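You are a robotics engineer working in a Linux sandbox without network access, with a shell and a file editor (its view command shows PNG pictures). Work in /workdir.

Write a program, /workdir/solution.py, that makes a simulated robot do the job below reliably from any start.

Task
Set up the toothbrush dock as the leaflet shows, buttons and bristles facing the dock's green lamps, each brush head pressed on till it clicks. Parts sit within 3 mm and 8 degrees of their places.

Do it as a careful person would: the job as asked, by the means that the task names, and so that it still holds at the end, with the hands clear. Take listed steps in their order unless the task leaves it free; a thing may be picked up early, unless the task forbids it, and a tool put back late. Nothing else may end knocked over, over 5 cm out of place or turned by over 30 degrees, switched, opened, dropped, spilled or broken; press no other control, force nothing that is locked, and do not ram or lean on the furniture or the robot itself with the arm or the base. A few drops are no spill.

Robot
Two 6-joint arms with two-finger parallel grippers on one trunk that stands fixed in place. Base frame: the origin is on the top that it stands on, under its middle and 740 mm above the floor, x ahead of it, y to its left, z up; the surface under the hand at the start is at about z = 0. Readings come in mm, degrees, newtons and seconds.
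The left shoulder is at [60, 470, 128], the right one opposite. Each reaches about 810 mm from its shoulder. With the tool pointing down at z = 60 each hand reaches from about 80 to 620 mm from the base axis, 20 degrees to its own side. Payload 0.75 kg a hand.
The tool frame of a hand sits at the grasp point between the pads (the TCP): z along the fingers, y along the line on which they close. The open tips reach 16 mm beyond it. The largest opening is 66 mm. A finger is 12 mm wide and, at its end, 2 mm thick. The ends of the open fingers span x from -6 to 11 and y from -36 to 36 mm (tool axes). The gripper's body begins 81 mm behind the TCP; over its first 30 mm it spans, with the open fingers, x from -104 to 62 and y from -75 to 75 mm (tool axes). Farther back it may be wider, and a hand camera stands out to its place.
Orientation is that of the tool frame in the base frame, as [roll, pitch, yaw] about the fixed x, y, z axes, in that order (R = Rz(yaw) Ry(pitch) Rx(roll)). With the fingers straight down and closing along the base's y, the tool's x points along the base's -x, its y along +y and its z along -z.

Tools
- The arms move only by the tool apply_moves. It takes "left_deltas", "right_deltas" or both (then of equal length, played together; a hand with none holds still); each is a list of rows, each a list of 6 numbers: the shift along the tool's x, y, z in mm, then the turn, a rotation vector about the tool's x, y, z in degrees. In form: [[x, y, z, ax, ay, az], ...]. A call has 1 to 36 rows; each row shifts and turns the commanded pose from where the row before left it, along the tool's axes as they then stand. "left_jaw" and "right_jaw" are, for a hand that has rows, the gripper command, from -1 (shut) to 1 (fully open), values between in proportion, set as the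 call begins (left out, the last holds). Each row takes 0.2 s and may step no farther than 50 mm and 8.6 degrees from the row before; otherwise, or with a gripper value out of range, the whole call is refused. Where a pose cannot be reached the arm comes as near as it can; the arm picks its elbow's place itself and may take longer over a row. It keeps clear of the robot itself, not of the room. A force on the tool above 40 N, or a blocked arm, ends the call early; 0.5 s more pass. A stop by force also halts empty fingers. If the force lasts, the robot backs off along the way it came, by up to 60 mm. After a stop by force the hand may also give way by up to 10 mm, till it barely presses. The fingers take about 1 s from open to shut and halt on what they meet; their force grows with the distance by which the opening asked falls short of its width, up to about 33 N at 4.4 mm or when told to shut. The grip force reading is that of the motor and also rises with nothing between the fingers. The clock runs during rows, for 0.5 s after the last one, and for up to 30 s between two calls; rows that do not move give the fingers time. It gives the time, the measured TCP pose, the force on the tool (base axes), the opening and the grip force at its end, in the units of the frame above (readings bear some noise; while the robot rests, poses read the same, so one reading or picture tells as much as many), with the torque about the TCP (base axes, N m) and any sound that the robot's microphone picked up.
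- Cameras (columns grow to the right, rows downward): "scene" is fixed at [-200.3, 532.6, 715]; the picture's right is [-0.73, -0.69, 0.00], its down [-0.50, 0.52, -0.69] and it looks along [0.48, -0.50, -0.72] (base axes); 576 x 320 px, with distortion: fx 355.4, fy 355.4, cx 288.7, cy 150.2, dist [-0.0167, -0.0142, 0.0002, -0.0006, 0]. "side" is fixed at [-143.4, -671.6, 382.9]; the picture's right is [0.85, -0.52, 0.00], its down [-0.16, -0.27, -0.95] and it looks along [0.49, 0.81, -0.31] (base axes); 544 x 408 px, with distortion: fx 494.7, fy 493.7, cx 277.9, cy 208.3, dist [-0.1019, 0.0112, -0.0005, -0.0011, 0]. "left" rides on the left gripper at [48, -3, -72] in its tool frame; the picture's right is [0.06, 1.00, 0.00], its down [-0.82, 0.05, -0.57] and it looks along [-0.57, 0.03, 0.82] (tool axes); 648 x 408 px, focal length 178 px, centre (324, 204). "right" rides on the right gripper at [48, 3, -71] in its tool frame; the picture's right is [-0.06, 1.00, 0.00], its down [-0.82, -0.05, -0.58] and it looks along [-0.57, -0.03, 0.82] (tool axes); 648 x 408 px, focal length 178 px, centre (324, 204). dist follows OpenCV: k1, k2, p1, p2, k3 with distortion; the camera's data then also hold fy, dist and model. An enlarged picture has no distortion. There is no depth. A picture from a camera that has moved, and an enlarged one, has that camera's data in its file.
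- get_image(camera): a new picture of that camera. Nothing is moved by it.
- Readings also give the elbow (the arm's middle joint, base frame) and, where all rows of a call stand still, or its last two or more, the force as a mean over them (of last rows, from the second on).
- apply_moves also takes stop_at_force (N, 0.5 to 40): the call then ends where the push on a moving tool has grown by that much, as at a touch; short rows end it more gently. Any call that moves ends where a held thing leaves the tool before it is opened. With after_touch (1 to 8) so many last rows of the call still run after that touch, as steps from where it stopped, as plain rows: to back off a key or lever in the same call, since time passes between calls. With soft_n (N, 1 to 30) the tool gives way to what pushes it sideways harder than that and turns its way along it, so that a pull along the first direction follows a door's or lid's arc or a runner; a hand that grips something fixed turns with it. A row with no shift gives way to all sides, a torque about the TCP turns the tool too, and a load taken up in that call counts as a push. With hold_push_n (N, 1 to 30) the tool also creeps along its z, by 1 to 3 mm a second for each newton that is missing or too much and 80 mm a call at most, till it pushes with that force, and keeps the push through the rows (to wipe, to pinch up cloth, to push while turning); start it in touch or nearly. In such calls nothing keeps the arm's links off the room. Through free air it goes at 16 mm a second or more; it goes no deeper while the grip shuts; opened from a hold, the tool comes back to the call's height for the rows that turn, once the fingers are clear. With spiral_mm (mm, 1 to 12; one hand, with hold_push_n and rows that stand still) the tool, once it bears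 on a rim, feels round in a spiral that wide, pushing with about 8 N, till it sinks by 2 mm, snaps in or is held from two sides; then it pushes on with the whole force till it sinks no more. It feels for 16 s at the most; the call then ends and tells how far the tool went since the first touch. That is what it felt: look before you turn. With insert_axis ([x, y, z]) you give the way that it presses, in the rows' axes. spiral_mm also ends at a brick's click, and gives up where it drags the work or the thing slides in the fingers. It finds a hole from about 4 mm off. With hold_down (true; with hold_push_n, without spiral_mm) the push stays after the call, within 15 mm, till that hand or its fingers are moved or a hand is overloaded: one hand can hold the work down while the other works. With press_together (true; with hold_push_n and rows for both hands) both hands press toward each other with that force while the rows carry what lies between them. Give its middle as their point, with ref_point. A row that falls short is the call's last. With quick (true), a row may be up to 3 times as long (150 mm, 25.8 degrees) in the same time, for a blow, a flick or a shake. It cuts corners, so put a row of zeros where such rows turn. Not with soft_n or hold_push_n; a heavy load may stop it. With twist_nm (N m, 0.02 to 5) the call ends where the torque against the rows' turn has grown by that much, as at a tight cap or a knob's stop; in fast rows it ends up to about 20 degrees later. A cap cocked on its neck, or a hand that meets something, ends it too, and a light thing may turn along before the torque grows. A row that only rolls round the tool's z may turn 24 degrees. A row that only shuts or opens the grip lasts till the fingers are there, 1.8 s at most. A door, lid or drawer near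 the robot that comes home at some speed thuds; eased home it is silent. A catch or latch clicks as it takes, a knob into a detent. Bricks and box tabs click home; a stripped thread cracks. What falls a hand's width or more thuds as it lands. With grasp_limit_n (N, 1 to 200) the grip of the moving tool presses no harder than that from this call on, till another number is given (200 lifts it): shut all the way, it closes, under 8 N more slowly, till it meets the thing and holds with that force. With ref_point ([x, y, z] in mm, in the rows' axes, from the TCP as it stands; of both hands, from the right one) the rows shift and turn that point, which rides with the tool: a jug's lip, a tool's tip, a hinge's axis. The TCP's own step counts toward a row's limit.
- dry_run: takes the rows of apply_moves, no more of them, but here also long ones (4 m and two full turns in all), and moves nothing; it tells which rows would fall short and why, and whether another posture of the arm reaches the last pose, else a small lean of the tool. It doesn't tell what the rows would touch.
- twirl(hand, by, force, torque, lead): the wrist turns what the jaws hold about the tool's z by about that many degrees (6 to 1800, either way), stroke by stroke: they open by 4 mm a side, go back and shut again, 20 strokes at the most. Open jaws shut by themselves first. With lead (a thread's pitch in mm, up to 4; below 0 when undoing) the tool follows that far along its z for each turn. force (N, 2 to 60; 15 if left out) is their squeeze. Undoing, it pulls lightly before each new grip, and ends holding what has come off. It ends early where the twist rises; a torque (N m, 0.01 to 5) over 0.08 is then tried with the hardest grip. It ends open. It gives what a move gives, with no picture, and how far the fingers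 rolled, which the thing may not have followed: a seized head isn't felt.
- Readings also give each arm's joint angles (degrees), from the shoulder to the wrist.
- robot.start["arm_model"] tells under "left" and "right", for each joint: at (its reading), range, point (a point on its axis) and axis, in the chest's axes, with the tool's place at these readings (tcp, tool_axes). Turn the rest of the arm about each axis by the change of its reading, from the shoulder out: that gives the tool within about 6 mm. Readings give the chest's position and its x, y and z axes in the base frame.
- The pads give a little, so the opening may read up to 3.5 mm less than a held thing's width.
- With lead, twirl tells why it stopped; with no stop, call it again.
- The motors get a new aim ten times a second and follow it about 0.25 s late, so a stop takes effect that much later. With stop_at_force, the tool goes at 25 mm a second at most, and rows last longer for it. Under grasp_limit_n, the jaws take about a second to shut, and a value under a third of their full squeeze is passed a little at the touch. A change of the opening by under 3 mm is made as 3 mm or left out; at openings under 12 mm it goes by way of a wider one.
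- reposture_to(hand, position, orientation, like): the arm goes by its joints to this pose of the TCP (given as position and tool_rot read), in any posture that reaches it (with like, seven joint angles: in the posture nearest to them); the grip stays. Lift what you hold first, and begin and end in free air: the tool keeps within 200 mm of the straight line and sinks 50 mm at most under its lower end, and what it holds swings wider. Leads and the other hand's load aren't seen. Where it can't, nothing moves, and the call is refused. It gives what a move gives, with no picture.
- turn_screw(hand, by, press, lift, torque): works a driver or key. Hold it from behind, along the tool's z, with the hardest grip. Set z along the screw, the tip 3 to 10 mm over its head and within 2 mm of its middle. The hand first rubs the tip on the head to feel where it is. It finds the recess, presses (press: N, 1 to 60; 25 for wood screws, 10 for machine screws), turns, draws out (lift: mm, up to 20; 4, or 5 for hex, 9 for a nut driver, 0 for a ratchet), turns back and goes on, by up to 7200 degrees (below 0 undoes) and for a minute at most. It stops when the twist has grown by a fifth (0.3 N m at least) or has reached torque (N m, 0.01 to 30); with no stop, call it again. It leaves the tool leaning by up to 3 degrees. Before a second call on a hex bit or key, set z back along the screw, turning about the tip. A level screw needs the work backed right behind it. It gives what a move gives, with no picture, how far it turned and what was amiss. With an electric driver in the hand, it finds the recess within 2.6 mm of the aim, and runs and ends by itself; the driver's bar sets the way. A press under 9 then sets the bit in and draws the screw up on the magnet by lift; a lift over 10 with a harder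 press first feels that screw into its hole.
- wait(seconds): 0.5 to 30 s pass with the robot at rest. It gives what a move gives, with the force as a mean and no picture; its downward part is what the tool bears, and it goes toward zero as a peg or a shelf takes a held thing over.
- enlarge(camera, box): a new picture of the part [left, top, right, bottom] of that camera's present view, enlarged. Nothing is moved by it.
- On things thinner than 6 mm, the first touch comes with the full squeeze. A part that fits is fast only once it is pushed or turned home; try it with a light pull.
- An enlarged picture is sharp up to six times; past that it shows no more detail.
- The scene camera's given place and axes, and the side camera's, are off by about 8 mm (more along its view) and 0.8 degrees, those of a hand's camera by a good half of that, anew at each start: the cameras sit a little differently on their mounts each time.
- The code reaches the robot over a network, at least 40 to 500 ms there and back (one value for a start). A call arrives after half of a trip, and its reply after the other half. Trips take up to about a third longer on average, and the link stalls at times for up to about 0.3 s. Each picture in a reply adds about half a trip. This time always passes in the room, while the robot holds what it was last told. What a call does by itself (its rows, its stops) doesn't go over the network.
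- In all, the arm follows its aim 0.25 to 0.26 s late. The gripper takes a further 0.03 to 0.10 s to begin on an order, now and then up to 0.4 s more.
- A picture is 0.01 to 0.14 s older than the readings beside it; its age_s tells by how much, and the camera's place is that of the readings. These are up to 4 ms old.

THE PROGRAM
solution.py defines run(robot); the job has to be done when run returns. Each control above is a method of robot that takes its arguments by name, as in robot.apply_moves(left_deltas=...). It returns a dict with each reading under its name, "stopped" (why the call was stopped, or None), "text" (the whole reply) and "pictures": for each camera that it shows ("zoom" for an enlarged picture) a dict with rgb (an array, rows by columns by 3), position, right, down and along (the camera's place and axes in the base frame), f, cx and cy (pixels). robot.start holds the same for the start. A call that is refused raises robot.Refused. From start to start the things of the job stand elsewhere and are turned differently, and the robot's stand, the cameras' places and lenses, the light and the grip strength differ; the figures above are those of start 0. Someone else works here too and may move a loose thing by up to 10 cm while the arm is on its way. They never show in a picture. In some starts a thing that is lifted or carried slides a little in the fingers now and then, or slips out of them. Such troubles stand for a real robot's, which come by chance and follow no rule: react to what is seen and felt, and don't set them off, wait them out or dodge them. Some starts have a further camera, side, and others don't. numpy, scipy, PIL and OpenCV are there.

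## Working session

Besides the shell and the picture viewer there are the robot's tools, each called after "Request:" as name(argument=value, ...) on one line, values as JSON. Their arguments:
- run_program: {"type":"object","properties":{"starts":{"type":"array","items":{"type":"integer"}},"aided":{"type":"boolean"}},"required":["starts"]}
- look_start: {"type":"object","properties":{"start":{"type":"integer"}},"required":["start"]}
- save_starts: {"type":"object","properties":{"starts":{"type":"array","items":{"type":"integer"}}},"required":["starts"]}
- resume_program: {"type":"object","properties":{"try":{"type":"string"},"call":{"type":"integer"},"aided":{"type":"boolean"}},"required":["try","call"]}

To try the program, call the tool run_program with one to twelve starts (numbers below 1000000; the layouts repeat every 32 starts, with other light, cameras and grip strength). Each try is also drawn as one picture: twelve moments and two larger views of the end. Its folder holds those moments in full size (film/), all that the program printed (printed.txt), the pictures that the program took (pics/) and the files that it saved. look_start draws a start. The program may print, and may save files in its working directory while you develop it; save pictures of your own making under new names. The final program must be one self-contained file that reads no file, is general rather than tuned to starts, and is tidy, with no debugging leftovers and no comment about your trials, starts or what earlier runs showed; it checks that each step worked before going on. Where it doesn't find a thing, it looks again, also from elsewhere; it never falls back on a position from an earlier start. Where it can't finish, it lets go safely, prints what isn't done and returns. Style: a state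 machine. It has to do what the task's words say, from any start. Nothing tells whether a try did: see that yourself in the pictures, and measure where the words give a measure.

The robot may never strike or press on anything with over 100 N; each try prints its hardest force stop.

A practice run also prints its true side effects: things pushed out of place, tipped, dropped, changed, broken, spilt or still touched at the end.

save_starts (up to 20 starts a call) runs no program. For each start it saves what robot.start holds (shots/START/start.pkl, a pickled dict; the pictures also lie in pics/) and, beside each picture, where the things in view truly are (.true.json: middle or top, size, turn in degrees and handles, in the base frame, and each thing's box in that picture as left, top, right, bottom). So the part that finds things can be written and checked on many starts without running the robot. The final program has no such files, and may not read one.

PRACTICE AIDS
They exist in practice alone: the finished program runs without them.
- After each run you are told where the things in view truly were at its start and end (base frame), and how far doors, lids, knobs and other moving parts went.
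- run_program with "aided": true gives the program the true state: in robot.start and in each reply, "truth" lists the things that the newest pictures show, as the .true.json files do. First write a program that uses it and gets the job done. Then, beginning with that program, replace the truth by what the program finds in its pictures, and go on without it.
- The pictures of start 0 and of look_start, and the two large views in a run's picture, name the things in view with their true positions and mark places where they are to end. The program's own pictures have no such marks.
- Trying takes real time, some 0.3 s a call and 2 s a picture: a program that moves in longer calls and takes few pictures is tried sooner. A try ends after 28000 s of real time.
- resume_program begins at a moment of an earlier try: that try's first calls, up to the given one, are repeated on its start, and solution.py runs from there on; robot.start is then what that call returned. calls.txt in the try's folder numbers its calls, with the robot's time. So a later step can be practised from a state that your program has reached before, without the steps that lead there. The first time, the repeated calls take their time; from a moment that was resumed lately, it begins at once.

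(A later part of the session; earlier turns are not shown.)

```bash
cd /workdir/dev; cat m6_space.py
```

```text
from m5_arm import *  # BUILD-DROP
from scipy.sparse.csgraph import dijkstra  # BUILD-TOP
# ---------------------------------------------------------------- free space and ways through it

FINGER_LEVELS = (2.0, 10.0, 20.0, 32.0, 46.0, 62.0, 80.0)   # mm from the tips
TIP_BALLS = 12
HAND_BALLS = np.array([(x, y, -97, 16) for x in (-18, 18) for y in (-46, -16, 16, 46)]
                      + [(52, 0, -81, 20), (-78, 0, -123, 29), (-45, 0, -132, 20), (0, 0, -135, 34), (0, 0, -172, 36), (0, 0, -205, 40)], float)
JOINT_COST = np.array([1.0, 1.0, 0.8, 0.4, 0.4, 0.3])
FAR = 60.0


def hand_balls(opening):
    """Balls that fill the hand, in the tool's frame; those of the fingertips come first."""
    balls = []
    for up in FINGER_LEVELS:
        radius = min(0.9 + 0.175 * up, 12.5)
        for x in np.linspace(-1.4 - 0.36 * min(up, 66) + radius, 8.6 + 0.2 * min(up, 66) - radius, 3):
            balls += [(x, s * (opening / 2 + 0.1 * up + radius), 16 - up, radius) for s in (-1, 1)]
    return np.vstack([balls, HAND_BALLS])


def link_points(arm, q):
    """Shoulder, elbow and wrist."""
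    return carry(arm.base, chain(arm.side, arm.bent(q))[1][..., 1:4, :])


def arm_rods(arm):
    """Rods that fill an arm: foot, turret, upper arm, forearm and hand."""
    shoulder, elbow, wrist = link_points(arm, arm.goal)
    foot, hand = shoulder * (1, 1, 0), carry(arm.tool_at(arm.goal), (0, 0, -50))
    return [(foot, foot + 45 * UP, 112), (foot, shoulder, 65), (shoulder, elbow, 55), (elbow, wrist, 50), (wrist, hand, 95)]


class Space:
    """The room that one arm has among the things and the other arm."""

    def __init__(self, arm, other, placed, floor=0.0):
        self.arm, self.floor = arm, floor
        placed = [(piece, T @ offset) for thing, T in placed for piece, offset in thing.pieces]
        self.boxes = [(inv(T @ place), half) for thing, T in placed for place, half in thing.boxes]
        self.rods = [(*carry(T, [a, b]), r) for thing, T in placed for a, b, r in thing.rods]
        self.rods += [(a, b, r + 20) for a, b, r in arm_rods(other)] if other else []
        self.own_base = arm_rods(arm)[:2]

    def gaps(self, q, opening, load=np.zeros((0, 4)), tips_may_touch=False):
        """For each set of joint angles, the gap to the table and to each obstacle."""
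        balls = np.vstack([hand_balls(opening), load])
        shoulder, elbow, wrist = np.moveaxis(link_points(self.arm, q), -2, 0)
        links = [elbow + k * (wrist - elbow) for k in (0, 0.2, 0.4, 0.6, 0.8)] + [shoulder + k * (elbow - shoulder) for k in (0.5, 0.75)]
        points = np.concatenate([carry(self.arm.tool_at(q), balls[:, :3]), np.stack(links, 1)], 1)
        radii = np.concatenate([balls[:, 3], (52, 45, 40, 40, 40, 45, 48)])
        heights = (points[..., 2] - radii)[:, TIP_BALLS if tips_may_touch else 0:-2]
        gaps = [heights.min(1) - self.floor] + [self._to_rod(points[:, :-7], radii[:-7], *rod) for rod in self.own_base]
        return np.minimum(np.column_stack(gaps + self._to_obstacles(points, radii)), FAR)

    def room_for(self, points, radii):
        """The least gap between each set of balls and the obstacles."""
        return np.min(self._to_obstacles(points, radii), 0)

    def _to_obstacles(self, points, radii):
        gaps = []
        low, high = points.min((0, 1)) - FAR - 50, points.max((0, 1)) + FAR + 50
        for back, half in self.boxes:
            local = np.abs(carry(back, points)) - half
            gaps.append((np.sqrt(np.square(np.maximum(local, 0)).sum(-1)) - radii).min(1))
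        for a, b, r in self.rods:
            near = (np.minimum(a, b) - r < high).all() and (np.maximum(a, b) + r > low).all()
            gaps.append(self._to_rod(points, radii, a, b, r) if near else np.full(len(points), FAR))
        return gaps

    @staticmethod
    def _to_rod(points, radii, a, b, r):
        d = points - a
        along = d @ (b - a)
        share = np.clip(along / ((b - a) @ (b - a)), 0, 1)
        square = np.einsum("ijk,ijk->ij", d, d) - 2 * share * along + share ** 2 * ((b - a) @ (b - a))
        return (np.sqrt(np.maximum(square, 0)) - r - radii).min(1)

    def route(self, start, end, opening, load=np.zeros((0, 4))):
        """A list of joint angles that leads from start to end, as wide of everything as it can, or None."""
        nodes = np.vstack([start, end, self._by_ways(start, end)])
        room = self.gaps(nodes, opening, load)
        for margin in (30.0, 18.0, 10.0):
            keep = room.min(1) >= margin
            keep[:2] = True
            path = self._search(nodes[keep], room[:2], margin, opening, load)
            if path is not None:
                return path
        return None

    def _by_ways(self, start, end):
        shares, rises, outwards = mesh((0, 0.2, 0.5, 0.8, 1), (25, 70, 130, 200), (-130, -60, 0, 70))
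        tools = self.arm.tool_at(start + shares[:, None] * (end - start))
        radial = unit((tools[:, :3, 3] - SHOULDER[self.arm.side]) * (1, 1, 0))
        regular = self.arm.joints_for(shifted(tools, rises[:, None] * UP + outwards[:, None] * radial))
        dice = np.random.default_rng(0)
        mixed = start + dice.random((90, 6)) * (end - start) + dice.normal(size=(90, 6)) * (10, 14, 18, 6, 12, 20) - (0, 12, 8, 0, 0, 0)
        nodes = np.vstack([regular, mixed])
        nodes = nodes[joint_room(nodes) > 0.5]
        leans = self.arm.tool_at(np.vstack([start, end, nodes]))[:, 2, 2]
        return nodes[leans[2:] < max(leans[0], leans[1], -0.85) + 0.05]

    def _search(self, nodes, end_room, margin, opening, load):
        cost = np.linalg.norm((nodes[:, None] - nodes[None]) * JOINT_COST, axis=2) + 6.0
        checked = set()
        for _ in range(70):
            total, before = dijkstra(cost, indices=0, return_predecessors=True)
            if not np.isfinite(total[1]):
                return None
            order = [1]
            while order[0] != 0:
                order.insert(0, before[order[0]])
            for a, b in zip(order, order[1:]):
                if (a, b) not in checked:
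                    sweep = np.abs(nodes[b] - nodes[a]) @ (8, 8, 7, 4, 5, 2)
                    shares = np.linspace(0, 1, 3 + int(sweep / 22))
                    needed = margin
                    for node, gone in ((a, shares), (b, 1 - shares)):
                        if node < 2:
                            needed = np.minimum(needed, end_room[node] - 2.5 + 0.06 * sweep * gone[:, None])
                    if (self.gaps(nodes[a] + shares[:, None] * (nodes[b] - nodes[a]), opening, load) < needed).any():
                        cost[a, b] = cost[b, a] = 0
                        break
                    checked.add((a, b))
            else:
                return list(nodes[order[1:]])
        return None


def posture_cost(q):
    """Dislike of joint limits and of a stretched arm; infinite out of reach."""
    room = joint_room(q)
    cost = 3 * ramp(room, 7, 0) ** 2 + 3 * ramp(q[..., 2], 45, 14) ** 2
    return np.where(room > 0.6, cost, np.inf)


# ---------------------------------------------------------------- grasps

PAD = np.array([3.6, 0.0, 12.0])   # middle of the pads' ends, in the tool's frame
TILTS = (0, -10, 10, -20, 20, -28, 28, -35, 35, -41, 41, 47)


class Grasps:
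    """Ways to hold a thing: tool poses in its frame, the widths held, the openings to come with, and their drawbacks."""

    def __init__(self, R, points, width, opening, cost):
        self.tools = pose(points - R @ PAD, R)
        self.width, self.opening, self.cost = (np.broadcast_to(v, len(R)).astype(float) for v in (width, opening, cost))

    def __add__(self, other):
        for name in ("tools", "width", "opening", "cost"):
            setattr(self, name, np.concatenate([getattr(self, name), getattr(other, name)]))
        return self


def pads_above(clear, tilt):
    """Height of the pads when the lowest corner of the fingertips is just clear of a level."""
    return clear + (16 - PAD[2]) * np.cos(np.radians(tilt)) + 5 * np.abs(np.sin(np.radians(tilt)))


def grasps_of(thing, T):
    """All grasps worth trying on a thing that lies or stands like this."""
    if thing.kind == "tray":
        return tray_grasps()
    if lies(T):
        return lying_grasps(thing, T)
    heading, tilt = mesh(np.arange(-180, 180, 10), TILTS)
    R, off_front = tool_down(heading, tilt), np.abs(wrap(heading + 90))
    if thing.kind == "ring":
        pads = np.outer(pads_above(1.8, tilt), UP)
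        return Grasps(R, pads, 23.0, 40.0, 0.0) + Grasps(R, pads, 23.0, 28.0, 12.0)
    if thing.kind == "head":
        return Grasps(R, np.outer(pads_above(14.0, tilt), UP), 15.0, 36.0, 0.6 * np.abs(np.cos(np.radians(off_front))))
    over_button = np.abs(off_front - 90) < 49
    return Grasps(R, np.outer(pads_above(106.0, tilt), UP), 26.5, 44.0, np.where(over_button, np.inf, 3.0 * (off_front > 90) + np.abs(np.sin(np.radians(off_front)))))


def lying_grasps(thing, T):
    """Grasps from above on a round part that has fallen over: slanting ones to stand it up, steep ones to move it."""
    turn, tilt, roll = mesh((0, 180), (37, 42, 47, 52, 60, 70, 80, 90, 100, 115, 130), (0, -11, 11, -22, 22))
    height, width = {"handle": (np.where(tilt < 65, 120.0, 75.0), 26.5), "head": (0 * tilt + 20.0, 14.5), "ring": (pads_above(1.8, tilt), 23.0)}[thing.kind]
    R = tool_down(np.degrees(np.arctan2(-T[2, 1], -T[2, 0])) + turn + roll, np.where(turn == 0, tilt, -tilt))
    opening = width + np.where(roll == 0, 18.0, 10.0)
    depth = np.minimum(0.06 * width, width / 2 - 4.5 - opening / 2 * np.abs(np.sin(np.radians(roll))))   # of the pads, past the axis
    return Grasps(R, np.outer(height, UP) + depth[:, None] * R[:, :, 2] * (1, 1, 0), width, opening, (roll / 7) ** 2)


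def laid_flat(thing):
    """The pose in which a thing that has fallen over lies on the table, with its middle over the origin."""
    axis = thing.T[:3, 2]
    R = swing(axis, axis * (1, 1, 0)) @ thing.T[:3, :3]
    return pose(thing.size[0] / 2 * UP - R @ thing.middle, R)


def tray_grasps():
    x, heading, tilt = mesh((0, -20, 20, -45, 45, -70, 70), (0, 180), TILTS)
    grasps = Grasps(tool_down(heading, tilt), np.column_stack([x, 0 * x, pads_above(3.5, tilt)]), 56.0, FULL_OPENING, (x / 22) ** 2)
    x, y, heading, tilt = mesh((0, -35, 35, -70, 70), (-26.8, 26.8), (0, 180), TILTS)
    grasps += Grasps(tool_down(heading, tilt), np.column_stack([x, y, pads_above(4.5, tilt)]), 2.5, 20.0, 25 + (x / 22) ** 2)
    x, heading, tilt = mesh((-84.8, 84.8), (-90, 90), TILTS)
    return grasps + Grasps(tool_down(heading, tilt), np.column_stack([x, 0 * x, pads_above(4.5, tilt)]), 2.5, 20.0, 45.0)


# ---------------------------------------------------------------- choosing arm, grasp and, where needed, a place to put a part down on the way

RISE_OVER = {"tray": 60.0, "handle": 88.0, "ring": 60.0, "head": 88.0}   # lift that clears a part, or takes it clear of its seat
RELAY_COST = 9.0


def likenesses_of(thing):
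    """The turns about its axis that leave a thing as it was."""
    return pose(R=spin(2, np.arange(0.0, 360.0, {"ring": 10, "tray": 180}.get(thing.kind, 360))))


def lean_cost(tools):
    return (np.degrees(np.arccos(np.clip(-tools[..., 2, 2], -1, 1))) / 15) ** 2


def reach_cost(arm, tools, rise):
    return posture_cost(arm.joints_for(tools)) + 0.3 * posture_cost(arm.joints_for(shifted(tools, rise * UP))) + lean_cost(tools)


def hand_cost(space, tools, openings, rise):
    """Cost of having the open hand at each of these poses; infinite where it doesn't fit or reach."""
    cost = reach_cost(space.arm, tools, rise)
    for opening in np.unique(openings):
        rows = np.flatnonzero((openings == opening) & np.isfinite(cost))
        if len(rows):
            gaps = space.gaps(space.arm.joints_for(tools[rows]), opening, tips_may_touch=True)
            cost[rows] += np.where(gaps.min(1) < 1.5, np.inf, (6 * ramp(gaps, 18, 0) ** 3).sum(1))
    return cost


class Plan:
    """One move of a part by one arm: to its seat, or else to a spot on the table."""

    def __init__(self, cost, arm, grasps, k, spot=None):
        self.cost, self.arm, self.spot = cost, arm, spot
        self.tool, self.width, self.opening = grasps.tools[k], grasps.width[k], grasps.opening[k]


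class Planner:
    def __init__(self, arms, others, part, seat):
        self.arms, self.others, self.part, self.seat = arms, others, part, seat
        self.rise = RISE_OVER[part.kind]

    def space(self, arm, T):
        return Space(arm, None, self.others + [(self.part, T)])

    def costs_at(self, arm, T, grasps, rows=slice(None)):
        return hand_cost(self.space(arm, T), T @ grasps.tools[rows], grasps.opening[rows], self.rise)

    def seat_costs(self, arm, grasps):
        """For each grasp, the cost at the seat, with the part turned in the best of the ways that look alike."""
        if self.seat is None:
            return grasps.cost
        cost = self.costs_at(arm, self.seat, grasps) + grasps.cost
        keys = [list(zip(map(np.ndarray.tobytes, (turn @ grasps.tools).round(3) + 0.0), grasps.opening)) for turn in likenesses_of(self.part)]
        known = dict(zip(keys[0], cost))
        return np.min([[known.get(key, np.inf) for key in twins] for twins in keys], 0)

    def best(self, barred=(), aside=False):
        """The cheapest plan, or None, to the seat or else just aside; barred lists (arm, tool pose in the part's frame) that did not work."""
        grasps, picks, plans = grasps_of(self.part, self.part.T), {}, []
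        for arm in self.arms:
            picks[arm] = self.costs_at(arm, self.part.T, grasps) + 0.3 * grasps.cost
            for tool in [tool for who, tool in barred if who is arm]:
                picks[arm] += 20.0 * (np.abs(grasps.tools - tool)[:, :3, :3].max((1, 2)) < 0.3)
            if np.isfinite(picks[arm]).any():
                total = picks[arm] + (np.inf if aside else self.seat_costs(arm, grasps))
                plans.append(Plan(total.min(), arm, grasps, total.argmin()))
        least = min(cost.min() for cost in picks.values())
        if plans and min(plan.cost for plan in plans) > least + RELAY_COST:
            standing = grasps_of(self.part, EYE)
            seats = {arm: self.seat_costs(arm, standing) for arm in self.arms}
            plans += self.relays(grasps, picks, EYE, standing, seats)
            if lies(self.part.T) and self.part.kind != "ring":
                then = min(cost.min() for cost in seats.values()) + RELAY_COST + lean_cost(grasps.tools)
                plans += self.relays(grasps, picks, laid_flat(self.part), grasps, dict.fromkeys(self.arms, then))
        return min((plan for plan in plans if np.isfinite(plan.cost)), key=lambda plan: plan.cost, default=None)

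    def free_spots(self, rest):
        """Poses on the table where the part, in this way of resting, is clear of everything, and how crowded they are."""
        x, y, yaw = mesh(np.arange(100, 470, 35), np.arange(-385, 390, 35), np.arange(0, 360, 360 if self.part.kind == "ring" else 30))
        spots = pose(np.column_stack([x, y, 0 * x]), spin(2, yaw)) @ rest
        room = Space(self.arms[0], None, self.others).room_for(carry(spots, self.part.balls[:, :3]), self.part.balls[:, 3])
        return spots[room > 18], 3 * ramp(room[room > 18], FAR, 18) ** 2

    def spot_for(self, arm, opening):
        """The best spot for the part as the arm now holds it, upright if that can be done, or None."""
        spot = self._spot_for(arm, opening, EYE)
        return self._spot_for(arm, opening, laid_flat(self.part)) if spot is None and lies(self.part.T) else spot

    def _spot_for(self, arm, opening, rest):
        spots, crowding = self.free_spots(rest)
        tools = spots @ inv(arm.in_hand)
        hope = reach_cost(arm, tools, self.rise) + crowding + np.linalg.norm(spots[:, :3, 3] - self.part.T[:3, 3], axis=1) / 100
        rows = np.argsort(hope)[:25]
        cost = [hope[k] + hand_cost(self.space(arm, spots[k]), tools[k, None], np.array([opening]), self.rise)[0] for k in rows]
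        return spots[rows[np.argmin(cost)]] if np.isfinite(cost).any() else None

    def relays(self, grasps, picks, rest, later, later_costs):
        """Plans that put the part down on the way, given each arm's costs of taking it now and of going on with the later grasps."""
        spots, crowding = self.free_spots(rest)
        legs = [[self._leg(arm, held, costs[arm], spots) for arm in self.arms] for held, costs in ((grasps, picks), (later, later_costs))]
        hope = crowding + sum(np.min([leg[-1] for leg in pair], 0) for pair in legs)
        plans, tried = [], []
        for s in np.argsort(hope):
            if not np.isfinite(hope[s]) or len(tried) > 40 or any(plan.cost < hope[s] + RELAY_COST + 1.5 for plan in plans):
                break
            if sum(np.array_equal(spots[s, :3, 3], place) for place in tried) >= 3:
                continue
            tried.append(spots[s, :3, 3])
            first, second = ([(cost + self.costs_at(arm, spots[s], held, rows), arm, rows) for arm, held, rows, cost, _ in pair if len(rows)] for pair in legs)
            total, arm, rows = min(first, key=lambda leg: leg[0].min())
            plans.append(Plan(total.min() + min(leg[0].min() for leg in second) + crowding[s] + RELAY_COST, arm, grasps, rows[total.argmin()], spots[s]))
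        return plans

    def _leg(self, arm, grasps, cost, spots):
        """The most promising grasps for one leg of a relay, and the least that the leg may cost at each spot."""
        rows = np.argsort(cost)[:min(48, np.isfinite(cost).sum())]
        rows = rows[::1 + len(rows) // 25]
        hope = (reach_cost(arm, spots[:, None] @ grasps.tools[rows], self.rise) + cost[rows]).min(1) if len(rows) else np.full(len(spots), np.inf)
        return arm, grasps, rows, cost[rows], hope
```

```bash
cd /workdir/dev; cat m7_eyes.py
```

```text
from m6_space import *  # BUILD-DROP
# ---------------------------------------------------------------- finding and measuring things

TABLE_COLOUR = np.array([82.4, 63.2, 50.7])   # as it looks where white is neutral
TABLE_AREA = ((-210, 660), (-500, 620))
CLEAR_ROWS = 150                              # the fingers hide what lies below this row of a hand's picture
PANEL, FLANKS = (np.array([(side * x, y, z) for side in (-1, 1) for z in (58, 66, 74, 82, 90, 108)]) for x, y in ((3.5, -14.6), (8.8, -10.8)))
PANEL_TURNS = np.arange(-180.0, 180.0, 3.0)
LAMPS = np.array([(k * POST_PITCH + x, -31, DOCK_TOP) for k in (-1, 0, 1) for x in (-4, 0, 4)], float)
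BLUR = {"leaflet": 40.0, "dock": 6.0}          # by which a white thing's place in a picture is in doubt
FLAT_KINDS = ("dock", "holder", "tray")
LEAST_SHARE = {"dock": 0.6, "tray": 0.55, "holder": 0.45, "leaflet": 0.3, "handle": 0.5, "ring": 0.6, "head": 0.66}


def table_gain(pic):
    """The gain that gives the table its usual colour, or None if too little of it shows."""
    x, y = mesh(np.arange(-60, 560, 8), np.arange(-420, 460, 8))
    uv = pic.project(np.column_stack([x, y, 0 * x]))
    uv = uv[pic.holds(uv)].astype(int)
    r, g, b = pic.raw[uv[:, 1], uv[:, 0]].T
    brown = (r > 1.12 * g) & (r > 1.3 * b) & (r > 30)
    return TABLE_COLOUR / np.median([r[brown], g[brown], b[brown]], 1) if brown.sum() > 150 else None


def silhouette(pic, corners):
    """The pixels covered by the hull of some points."""
    mask = np.zeros(pic.raw.shape[:2], np.uint8)
    local = carry(inv(pic.camera), corners)
    pairs = (local[:, None] + np.linspace(0, 1, 9)[:, None, None, None] * (local[None] - local[:, None])).reshape(-1, 3)
    ahead = local if local[:, 2].min() > 8 else pairs[pairs[:, 2] > 8]
    if len(ahead) > 2:
        uv = np.clip(pic.centre + pic.f * ahead[:, :2] / ahead[:, 2:], -5000, 5000)
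        cv2.fillConvexPoly(mask, cv2.convexHull(uv.round().astype(np.int32)), 1)
    return mask > 0


def open_view(pic, things, rods):
    """The pixels that show neither the fingers nor one of these things and rods."""
    hulls = [carry(pic.arm.tool_at(pic.q), finger_hull(pic.opening, side)) for side in (-1, 1)]
    for thing in things:
        grown = thing.shape.corners[:, None] + box_corners([BLUR.get(thing.kind, 0.0)] * 3, 0)
        hulls.append(carry(thing.T, grown.reshape(-1, 3) if thing.kind in BLUR else thing.shape.corners))
    hulls += [np.vstack([end + around(r, (-20, 20), 10) for end in (a, b)]) for a, b, r in rods]
    hidden = np.any([silhouette(pic, hull) for hull in hulls], 0)
    return cv2.dilate(hidden.astype(np.uint8), np.ones((3, 3), np.uint8)) == 0


class Evidence:
    """Where in some pictures the colour of a thing shows."""

    def __init__(self, pics, thing, known=(), cargo=()):
        self.thing, self.maps = thing, []
        self.floors = [other for other in known if other.kind in FLAT_KINDS and thing.fell_at is not None]
        hiding = [other for other in known if other not in self.floors or other.stuff == thing.stuff or other.stuff == SLATE and thing.stuff == BLACK]
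        for pic in pics:
            like = cv2.blur(search_likeness(pic.rgb, thing.stuff), (2, 2))
            seen = open_view(pic, hiding, pic.robot_rods if thing.stuff in (BLACK, SLATE) else ())
            for tray in (floor for floor in self.floors if floor.kind == "tray" and thing.stuff == WHITE):
                seen |= silhouette(pic, carry(tray.T, tray.inner)) & open_view(pic, [other for other in hiding if other.kind != "dock"], ())
            if any(piece.kind == "tray" for piece in cargo):
                like = np.maximum(like, search_likeness(pic.rgb, SLATE))
            for stuff in {piece.stuff for piece in cargo}:
                seen &= search_likeness(pic.rgb, stuff) < np.maximum(like, 0.5)
            self.maps.append((pic, np.pad(like * seen, 1), np.pad(seen, 1)))

    def _sample(self, points):
        for pic, like, seen in self.maps:
            u, v = np.moveaxis(np.clip(pic.project(points) + 1.5, 0, pic.size + 1).astype(int), -1, 0)
            yield like[v, u], seen[v, u]

    def scores(self, poses):
        """Each picture's vote on each pose: up to 0.6 where colour fills the thing and ends with it, 0 where nothing shows."""
        inner = [(like - 0.4 * seen).mean(-1) for like, seen in self._sample(carry(poses, self.thing.inner))]
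        outer = [like.mean(-1) for like, _ in self._sample(carry(poses, self.thing.outer))]
        return np.array(inner) - 0.6 * np.array(outer)

    def best(self, poses, count=3, apart=35.0):
        """The likeliest of these poses, well apart from each other, with their scores."""
        found = []
        if len(poses):
            scores = np.concatenate([self.scores(poses[k:k + 4000]).sum(0) for k in range(0, len(poses), 4000)])
            middles = carry(poses, self.thing.middle[None])[:, 0]
            while len(found) < count and scores.max() > 0.08:
                k = scores.argmax()
                found.append((float(scores[k]), poses[k]))
                scores[np.linalg.norm(middles - middles[k], axis=1) < apart] = -1
        return found

    def spread_over(self, rest, area, step, yaws):
        """Poses all over an area, in one way of resting, where the thing's colour shows at all."""
        x, y = mesh(np.arange(*area[0], step), np.arange(*area[1], step))
        spots, middle = np.column_stack([x, y, 0 * x]), carry(rest, self.thing.inner).mean(0)
        nearby = (spots + np.outer(self.ground(spots) + middle[2], UP))[:, None] + around(0.3 * self.thing.size[1], [0], 4)
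        shows = np.max([like.mean(-1) for like, _ in self._sample(nearby)], 0)
        rows = np.argsort(-shows)[:min((shows > 0.3).sum(), 60000 // len(yaws))]
        turns = pose(R=spin(2, np.asarray(yaws, float))) @ shifted(rest, middle * (-1, -1, 0))
        poses = shifted(turns[None], spots[rows, None]).reshape(-1, 4, 4)
        return self.rested(poses) if self.floors and len(poses) else poses

    def ground(self, points):
        """The height of what lies beneath these points."""
        heights, slack = np.zeros(points.shape[:-1]), 10.0 if self.thing.kind == "tray" else 3.0
        for floor in self.floors:
            local = carry(inv(floor.T), points)[..., :2]
            tops = [((np.abs(local) < floor.size[:2] / 2).all(-1), TRAY_FLOOR if floor.kind == "tray" else floor.size[2])]
            tops += [((np.abs(local - place[:2, 3]) < np.maximum(half[:2], slack)).all(-1), place[2, 3] + half[2]) for place, half in floor.boxes]
            tops += [(np.linalg.norm(local - top[:2], axis=-1) < radius + slack, top[2] + radius) for _, top, radius in floor.rods]
            heights = np.maximum(heights, np.max([over * (floor.T[2, 3] + height) for over, height in tops], 0))
        return heights

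    def rested(self, poses):
        """Poses on the table, raised and tilted so that the thing lies as low as it can on what is beneath it."""
        points = carry(poses, self.thing.inner)
        middles, heights = points.mean(1), self.ground(points)
        rises, slopes = heights.max(1), np.zeros((len(poses), 2))
        rows = np.flatnonzero(np.ptp(heights, axis=1) > 0)
        heights, levers = heights[rows], (points - middles[:, None])[rows, :, :2]
        for slope in np.column_stack(mesh(*[np.linspace(-0.56, 0.56, 15)] * 2)):
            rise = (heights - levers @ slope).max(1) + 5 * slope @ slope
            lower = rise < rises[rows]
            rises[rows[lower]], slopes[rows[lower]] = rise[lower], slope
        x, y = np.degrees(np.arctan(slopes.T))
        return shifted(turned_about(poses, middles, spin(0, y) @ spin(1, -x)), np.outer(rises, UP))


def search_likeness(rgb, stuff):
    """Likeness in a picture whose brightness is known from the table."""
    top = rgb.max(-1)
    brightness = {WHITE: ramp(top, 105, 140), WOOD: ramp(top, 90, 115), SLATE: ramp(top, 45, 65) * ramp(top, 175, 145), BLACK: ramp(top, 80, 55)}
    return (likeness(rgb, stuff) * brightness.get(stuff, 1.0)).astype(np.float32)


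def guesses(evidence, area=TABLE_AREA):
    """The likeliest poses of a thing that stands on the table or has fallen over."""
    thing, all_round = evidence.thing, np.arange(0, 360, 10)
    if thing.kind == "leaflet":
        x, y, yaw = mesh(np.arange(400, 760, 12), np.arange(-400, 500, 12), np.arange(-126, -52, 4))
        return evidence.best(pose(np.column_stack([x, y, 0 * x]), spin(2, yaw)), apart=70)
    if thing.kind in FLAT_KINDS:
        return evidence.best(evidence.spread_over(EYE, area, 7, np.arange(0, 180, 6)))
    lying = pose((0, 0, thing.size[0] / 2), spin(0, -90.0))
    if thing.kind == "ring":
        on_edge = evidence.best(evidence.spread_over(lying, area, 3, all_round[:18]), 1) if thing.fell_at is not None else []
        return evidence.best(evidence.spread_over(EYE, area, 3, [0])) + on_edge
    return evidence.best(np.concatenate([evidence.spread_over(EYE, area, 4, [0]), evidence.spread_over(lying, area, 6, all_round)]), 4)


def loose_spread(T, across, yaw, up=0.5, lean=0.3):
    """Covariance, in a thing's axes, of a doubt that is given along and about the table's axes, at the thing's origin."""
    return moved_spread(pose(R=T[:3, :3].T), spread_of(across, across, up, lean, lean, yaw))


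def levelled(thing, T, cov):
    """A prior pose and its covariance, with the height and lean put right for a thing that stands on something known."""
    if thing.level is None:
        return T, cov
    free = np.array([1, 1, 0, 0, 0, 1])
    return upright(*T[:2, 3], thing.level, yaw_of(T)), cov * np.outer(free, free) + spread_of(0.5, 0.5, 0.9, 0.6, 0.6, 0)


def spins_of(thing):
    """Turns about its axis from which to begin the fit of a thing that may have spun."""
    return pose(R=spin(2, np.array({"head": [0.0, -14, 14, -30, 30, -50, 50], "handle": [0.0, -7, 7]}.get(thing.kind, [0.0]))))


def panel_votes(pic, T, others):
    """For each turn of a handle: how well a white panel stands out from the flanks there, and whether it would be in full sight."""
    eye, poses = pic.camera[:3, 3], T @ pose(R=spin(2, PANEL_TURNS))
    points = np.stack([carry(poses, PANEL), carry(poses, FLANKS)])
    uv, local_eye = pic.project(points), carry(inv(poses), eye[None])
    to_panel, to_flank = unit(local_eye - PANEL), unit(local_eye - FLANKS)
    flat = unit(to_panel[..., :2])
    seen = (to_panel[..., 1] < -0.05) & ((to_flank * unit(FLANKS * (1, 1, 0))).sum(-1) > 0.05) & pic.holds(uv).all(0)
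    seen &= np.abs(PANEL[:, 0] * flat[..., 1] - PANEL[:, 1] * flat[..., 0]) < 12
    for shape, place in others:
        hidden = shape.blocks(carry(inv(place), eye), carry(inv(place), points.reshape(-1, 3)), 2.5)
        seen &= ~hidden.reshape(points.shape[:-1]).any(0)
    a, b = pic.colours(uv[0]), pic.colours(uv[1])
    white = ramp(saturation(a), 0.24, 0.12) * ramp(a.min(-1), 55, 95)
    edge = np.maximum(ramp(np.log((a.min(-1) + 5) / (b.min(-1) + 5)), 0.15, 0.45), ramp(saturation(b) - saturation(a), 0.08, 0.2))
    votes = (white * edge * seen).sum(1) / np.maximum(seen.sum(1), 8)
    return gaussian_filter1d(votes, 1.5, mode="wrap"), seen.sum(1) >= 6


def better(near, far):
    """The fit near the expected pose, unless the one from a wider search is clearly better."""
    return far if far and (not near or far.merit > near.merit + 0.04) else near


class Eyes:
    def __init__(self, robot, arms, things):
        self.robot, self.things = robot, things
        self.calibration, self.dice = Calibration(arms), np.random.default_rng(0)
        self.lens = {arm.side: Picture(robot.start["pictures"][arm.side]) for arm in arms}
        self.gain = {side: table_gain(lens) for side, lens in self.lens.items()}

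    def known(self, but=None):
        return [thing for thing in self.things if thing.T is not None and thing is not but]

    def picture(self, arm, points=None, pad=6.0):
        """The whole view of a hand's camera, or the part of it that holds these points."""
        if points is None:
            reply = self.robot.get_image(camera=arm.side)
        else:
            lens = self.lens[arm.side]
            lens.camera = arm.camera_at(arm.q)
            uv = np.clip(lens.project(points), 0, lens.size)
            size = lens.size * np.clip(((np.ptp(uv, axis=0) + 2 * pad) / lens.size).max(), 1 / 6, 1)
            corner = np.clip((uv.min(0) + uv.max(0) - size) / 2, 0, lens.size - size)
            reply = self.robot.enlarge(camera=arm.side, box=[float(v) for v in (*corner, *(corner + size))])
        arm.listen(reply)
        pic = Picture(reply["pictures"][arm.side if points is None else "zoom"])
        pic.arm, pic.opening, pic.q = arm, arm.opening, ik(arm.side, pic.given @ inv(CAMERA_MOUNT[arm.side]))
        pic.camera = arm.camera_at(pic.q)
        pic.robot_rods = [rod for other in self.calibration.arms for rod in arm_rods(other)[:3 if other is arm else 5]]
        gain = table_gain(pic) if points is None else None
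        self.gain[arm.side] = self.gain[arm.side] if gain is None else gain
        if self.gain[arm.side] is not None:
            pic.rgb = pic.raw * self.gain[arm.side].astype(np.float32)
        if arm.load:
            arm.load.put(arm.tool_at(pic.q) @ arm.in_hand)
        return pic

    def in_the_way(self, eye, thing, T):
        """The shapes and poses of things that may stand between an eye and this thing."""
        sight, found = carry(T, thing.middle) - eye, []
        placed = [(other, other.T) for other in self.known(but=thing)]
        if thing.T is None and thing.was is not None:
            placed += [(other, T @ inv(thing.was) @ other.was) for other in self.things if other.rests_on is thing and other.T is None]
        for other, place in placed:
            offset = carry(place, other.middle) - eye
            gap = np.linalg.norm(offset - sight * np.clip(offset @ sight / (sight @ sight), 0, 1))
            if gap < (np.linalg.norm(other.size) + np.linalg.norm(thing.size)) / 2 and other not in thing.riders:
                found.append((other.shape, place))
        return found

    def hiding(self, pic, thing, T):
        return self.in_the_way(pic.camera[:3, 3], thing, T) + [(finger_cover(pic.opening), pic.arm.tool_at(pic.q))]

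    def shows(self, arm, q, thing, focus=None):
        """How many points of a thing's outline the camera would see from a posture, past the fingers and their load."""
        lens, tool = self.lens[arm.side], arm.tool_at(q)
        lens.camera = arm.camera_at(q)
        others = [(shape, T) for shape, T in self.in_the_way(lens.camera[:3, 3], thing, thing.T) if shape is not arm.load.shape]
        uv = sight_lines(lens, thing.whole, thing.T, others + [(arm.load.shape, tool @ arm.in_hand), (finger_cover(arm.opening), tool)])[0]
        box = lens.project(carry(thing.T, thing.shape.corners if focus is None else focus))
        return int(((uv > box.min(0)) & (uv < box.max(0))).all(1).sum())

    def fit(self, pic, thing, T, cov, starts=(EYE,), expected=False):
        """The best fit of a thing's outline from one or more starts, or None; less of it need show just where it is expected."""
        others = self.hiding(pic, thing, T)
        fit = best_fit([pic], thing.whole, [(T @ start, moved_spread(pose(R=start[:3, :3].T), cov)) for start in starts], others)
        trace_fit([pic], thing, T, cov, others, fit, starts)  # DEV
        near = expected and np.linalg.norm(carry(fit.T, thing.middle) - carry(T, thing.middle)) < 3.0
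        share, count = (min(LEAST_SHARE[thing.kind], 0.42 if thing.kind == "handle" else 0.48), 20) if near else (LEAST_SHARE[thing.kind], 55 if thing.kind in ("dock", "tray") else 26)
        return fit if fit.share >= share and fit.count >= count else None

    def measure(self, arm, thing, cov, focus=None):
        """Whether a thing is about where it was last seen; if so, it takes the place at which this camera sees it."""
        pic = self.picture(arm, carry(thing.T, thing.shape.corners if focus is None else focus), 10.0)
        T, cov = levelled(thing, thing.T, cov + self.calibration.doubt(arm, pic.q, thing.T, thing.mark, thing.last_view))
        fit = self.fit(pic, thing, T, cov, expected=True)
        if not fit or fit.share < (0.85 if thing.kind == "head" else 0.65):
            fit = better(fit, self.fit(pic, thing, *levelled(thing, T, 5 * cov), spins_of(thing)))
        if fit:
            thing.put(fit.T)
            thing.mark, thing.last_view = None, (arm, pic.q)
            if thing.kind == "handle":
                self.find_panel(pic, thing)
        return fit is not None

    def find_panel(self, pic, handle):
        """Turns a handle's pose to where its panel shows; if the panel is missing from where it should be, the front is unknown again."""
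        votes, in_sight = panel_votes(pic, handle.T, self.hiding(pic, handle, handle.T) + [(rider.shape, rider.T) for rider in handle.riders])
        turn, ahead = PANEL_TURNS[votes.argmax()], np.abs(PANEL_TURNS) <= 12
        trace("panel", handle.name, handle.faced, votes.max(), turn, votes[ahead].max(), in_sight[ahead].all())  # DEV
        if votes.max() > 0.42 and (abs(turn) > 4 or not handle.faced):
            handle.faced, T = True, handle.T @ upright(0, 0, 0, turn)
            fit = self.fit(pic, handle, T, spread_of(0.7, 0.7, 0.7, 0.4, 0.4, 4), spins_of(handle), expected=True)
            handle.put(fit.T if fit else T)
        elif votes[ahead].max() < 0.15 and in_sight[ahead].all():
            handle.faced = False

    def measure_load(self, arm):
        """Whether the part shows in the fingers; if so, the arm learns how it sits there, since it may have slid."""
        part = arm.load
        pad = pose(carry(inv(arm.in_hand), PAD), inv(arm.in_hand)[:3, :3])
        pic = self.picture(arm, carry(part.T, part.shape.corners), 14.0)
        fit = self.fit(pic, part, part.T, moved_spread(pad, spread_of(1.0, 0.5, 1.0, 0.7, 1.3, 1.3)), expected=True)
        slides = [pad @ step_of((0, 0, 0, 0, tilt, 0)) @ inv(pad) for tilt in (-13, 13)] + list(spins_of(part))
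        fit = better(fit, self.fit(pic, part, part.T, moved_spread(pad, spread_of(4, 1, 4, 2, 6, 5)), slides))
        if fit:
            part.put(fit.T)
            arm.in_hand = inv(arm.tool_at(pic.q)) @ fit.T
        return fit is not None

    def identify(self, arm, thing, T, cov, mark=None):
        """Fits a thing of which only the rough place is known; gives the fit, or None, and the picture."""
        cov = cov + self.calibration.doubt(arm, arm.q, T, mark)
        reach = 2.5 * np.sqrt(np.linalg.eigvalsh(cov[:3, :3]).max())
        pic = self.picture(arm, carry(T, thing.bounds(reach / 2)))
        places = [T]
        if reach > 10 and thing.kind != "leaflet":
            places.append(self._centred(pic, thing, T, reach))
            cov = cov * min(1.0, (25 / reach) ** 2) + loose_spread(T, 2, 2 * (thing.kind != "ring"), min(reach / 5, 8), min(reach / 25, 1.5))
        if lies(T):
            places.append(places[-1] @ turned_about(EYE, thing.inner.mean(0), spin(1, 180.0)))
        turns = pose(R=spin(2, np.arange(0.0, 360, {"head": 60, "dock": 180}.get(thing.kind, 360))))
        fit = self.fit(pic, thing, T, cov + spread_of(0, 0, 0, 0, 0, 18 * (thing.kind == "head")), [inv(T) @ place @ turn for place in places for turn in turns])
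        if fit and thing.kind == "dock" and likeness(pic.colours(pic.project(carry(fit.T, LAMPS))), LAMP).mean() < 0.25:
            fit = None
        return fit, pic

    def _centred(self, pic, thing, T, reach):
        """The pose near T at which the thing's colour best fills its outline."""
        yaws = (-12, -8, -4, 0, 4, 8, 12) if thing.kind != "ring" and (thing.size[0] > 100 or lies(T)) else [0]
        x, y, yaw = mesh(*[np.linspace(-reach, reach, 21)] * 2, yaws)
        middle = carry(T, thing.middle)
        poses = shifted(turned_about(T, middle, spin(2, yaw)), np.column_stack([x, y, 0 * x]))
        scores = Evidence([pic], thing).scores(poses)[0]
        good = scores > scores.max() - 0.02
        return shifted(turned_about(T, middle, spin(2, yaw[good].mean())), (x[good].mean(), y[good].mean(), 0))

    def find_fingers(self, arm, pics):
        """Sets where the camera sits on the hand from pictures of the fingers."""
        place, cov, found = EYE, spread_of(4.5, 3, 4.8, 0.3, 0.3, 0.3), False
        for pic in pics:
            pic.camera = CAMERA_MOUNT[arm.side]
            fit = fit_pose([pic], finger_shape(pic.opening), place, cov, rounds=6)
            trace("fingers", arm.side, six(fit.T), fit.share)  # DEV
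            if fit.share > 0.6:
                place, cov, found = fit.T, np.linalg.inv(np.linalg.inv(cov) + fit.info / 4), True
        arm.eye = inv(place) @ CAMERA_MOUNT[arm.side]
        arm.set_errors(arm.errors)
        return found

    def viewpoints(self, space, thing, T, facing=None, unlike=()):
        """Joint angles from which an arm sees the whole thing, the best first; the more they differ from some, the better."""
        arm, lens, dice = space.arm, self.lens[space.arm.side], self.dice
        middle, count = carry(T, thing.middle), 5000
        places = np.column_stack([middle[:2] + dice.normal(size=(count, 2)) * 170, dice.uniform(np.clip(space.floor + 45, 120, 325), 350, count)])
        turns = tool_down(dice.uniform(-180, 180, count), dice.uniform(-28, 32, count)) @ spin(0, dice.uniform(-12, 12, count))
        q = arm.joints_for(pose(places, turns))
        q = q[(joint_room(q) > 5) & (np.abs(places[:, 1]) < 540)]
        cameras = arm.camera_at(q)
        local = carry(inv(cameras), carry(T, thing.inner if thing.kind == "leaflet" else thing.bounds(10)))
        uv = lens.centre + lens.f * local[..., :2] / np.maximum(local[..., 2:], 1)
        outside = ((uv < (60, 8)) | (uv > (lens.size[0] - 60, CLEAR_ROWS))).any(-1).mean(-1)
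        sight = cameras[:, :3, 3] - middle
        slope = unit(sight)[:, 2]
        cost = 12 * outside + np.linalg.norm(sight, axis=1) / 130 + 4 * ramp(slope, 0.75, 0.35) + np.linalg.norm((q - arm.goal) * JOINT_COST, axis=1) / 130
        if facing is not None:
            cost -= 5 * np.minimum(unit(sight) @ facing, 0.5) + 5 * np.minimum(unit(sight[:, :2]) @ facing[:2], 0.9)
        if len(unlike):
            cost -= np.minimum(np.linalg.norm((q[:, None] - np.array(unlike)) * (1, 1, 1, 1.5, 1.5, 0.5), axis=2).min(1) / 25, 4.5)
        rows = np.argsort(cost)
        rows = rows[outside[rows] < (0.55 if thing.kind == "leaflet" else 0.3)][:200]
        if len(rows):
            room = space.gaps(q[rows], arm.opening, load_balls(arm))
            cost[rows] += np.where(room.min(1) > 22, 3 * ramp(room[:, 1:].min(1), 45, 22), np.inf)
            rows = rows[np.argsort(cost[rows])[:min(25, np.isfinite(cost[rows]).sum())]]
        points = carry(T, thing.inner) + 2 * UP
        for row in rows:
            eye = cameras[row, :3, 3]
            hidden = np.zeros(len(points), bool)
            for shape, place in self.in_the_way(eye, thing, T):
                hidden |= shape.blocks(carry(inv(place), eye), carry(inv(place), points), 0.0)
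            cost[row] += 6 * hidden.mean()
        return q[rows[np.argsort(cost[rows])]]


def load_balls(arm):
    """Balls that fill what the hand holds, in the tool's frame."""
    if not arm.load:
        return np.zeros((0, 4))
    return np.vstack([np.column_stack([carry(arm.in_hand @ offset, piece.balls[:, :3]), piece.balls[:, 3]]) for piece, offset in arm.load.pieces])
```

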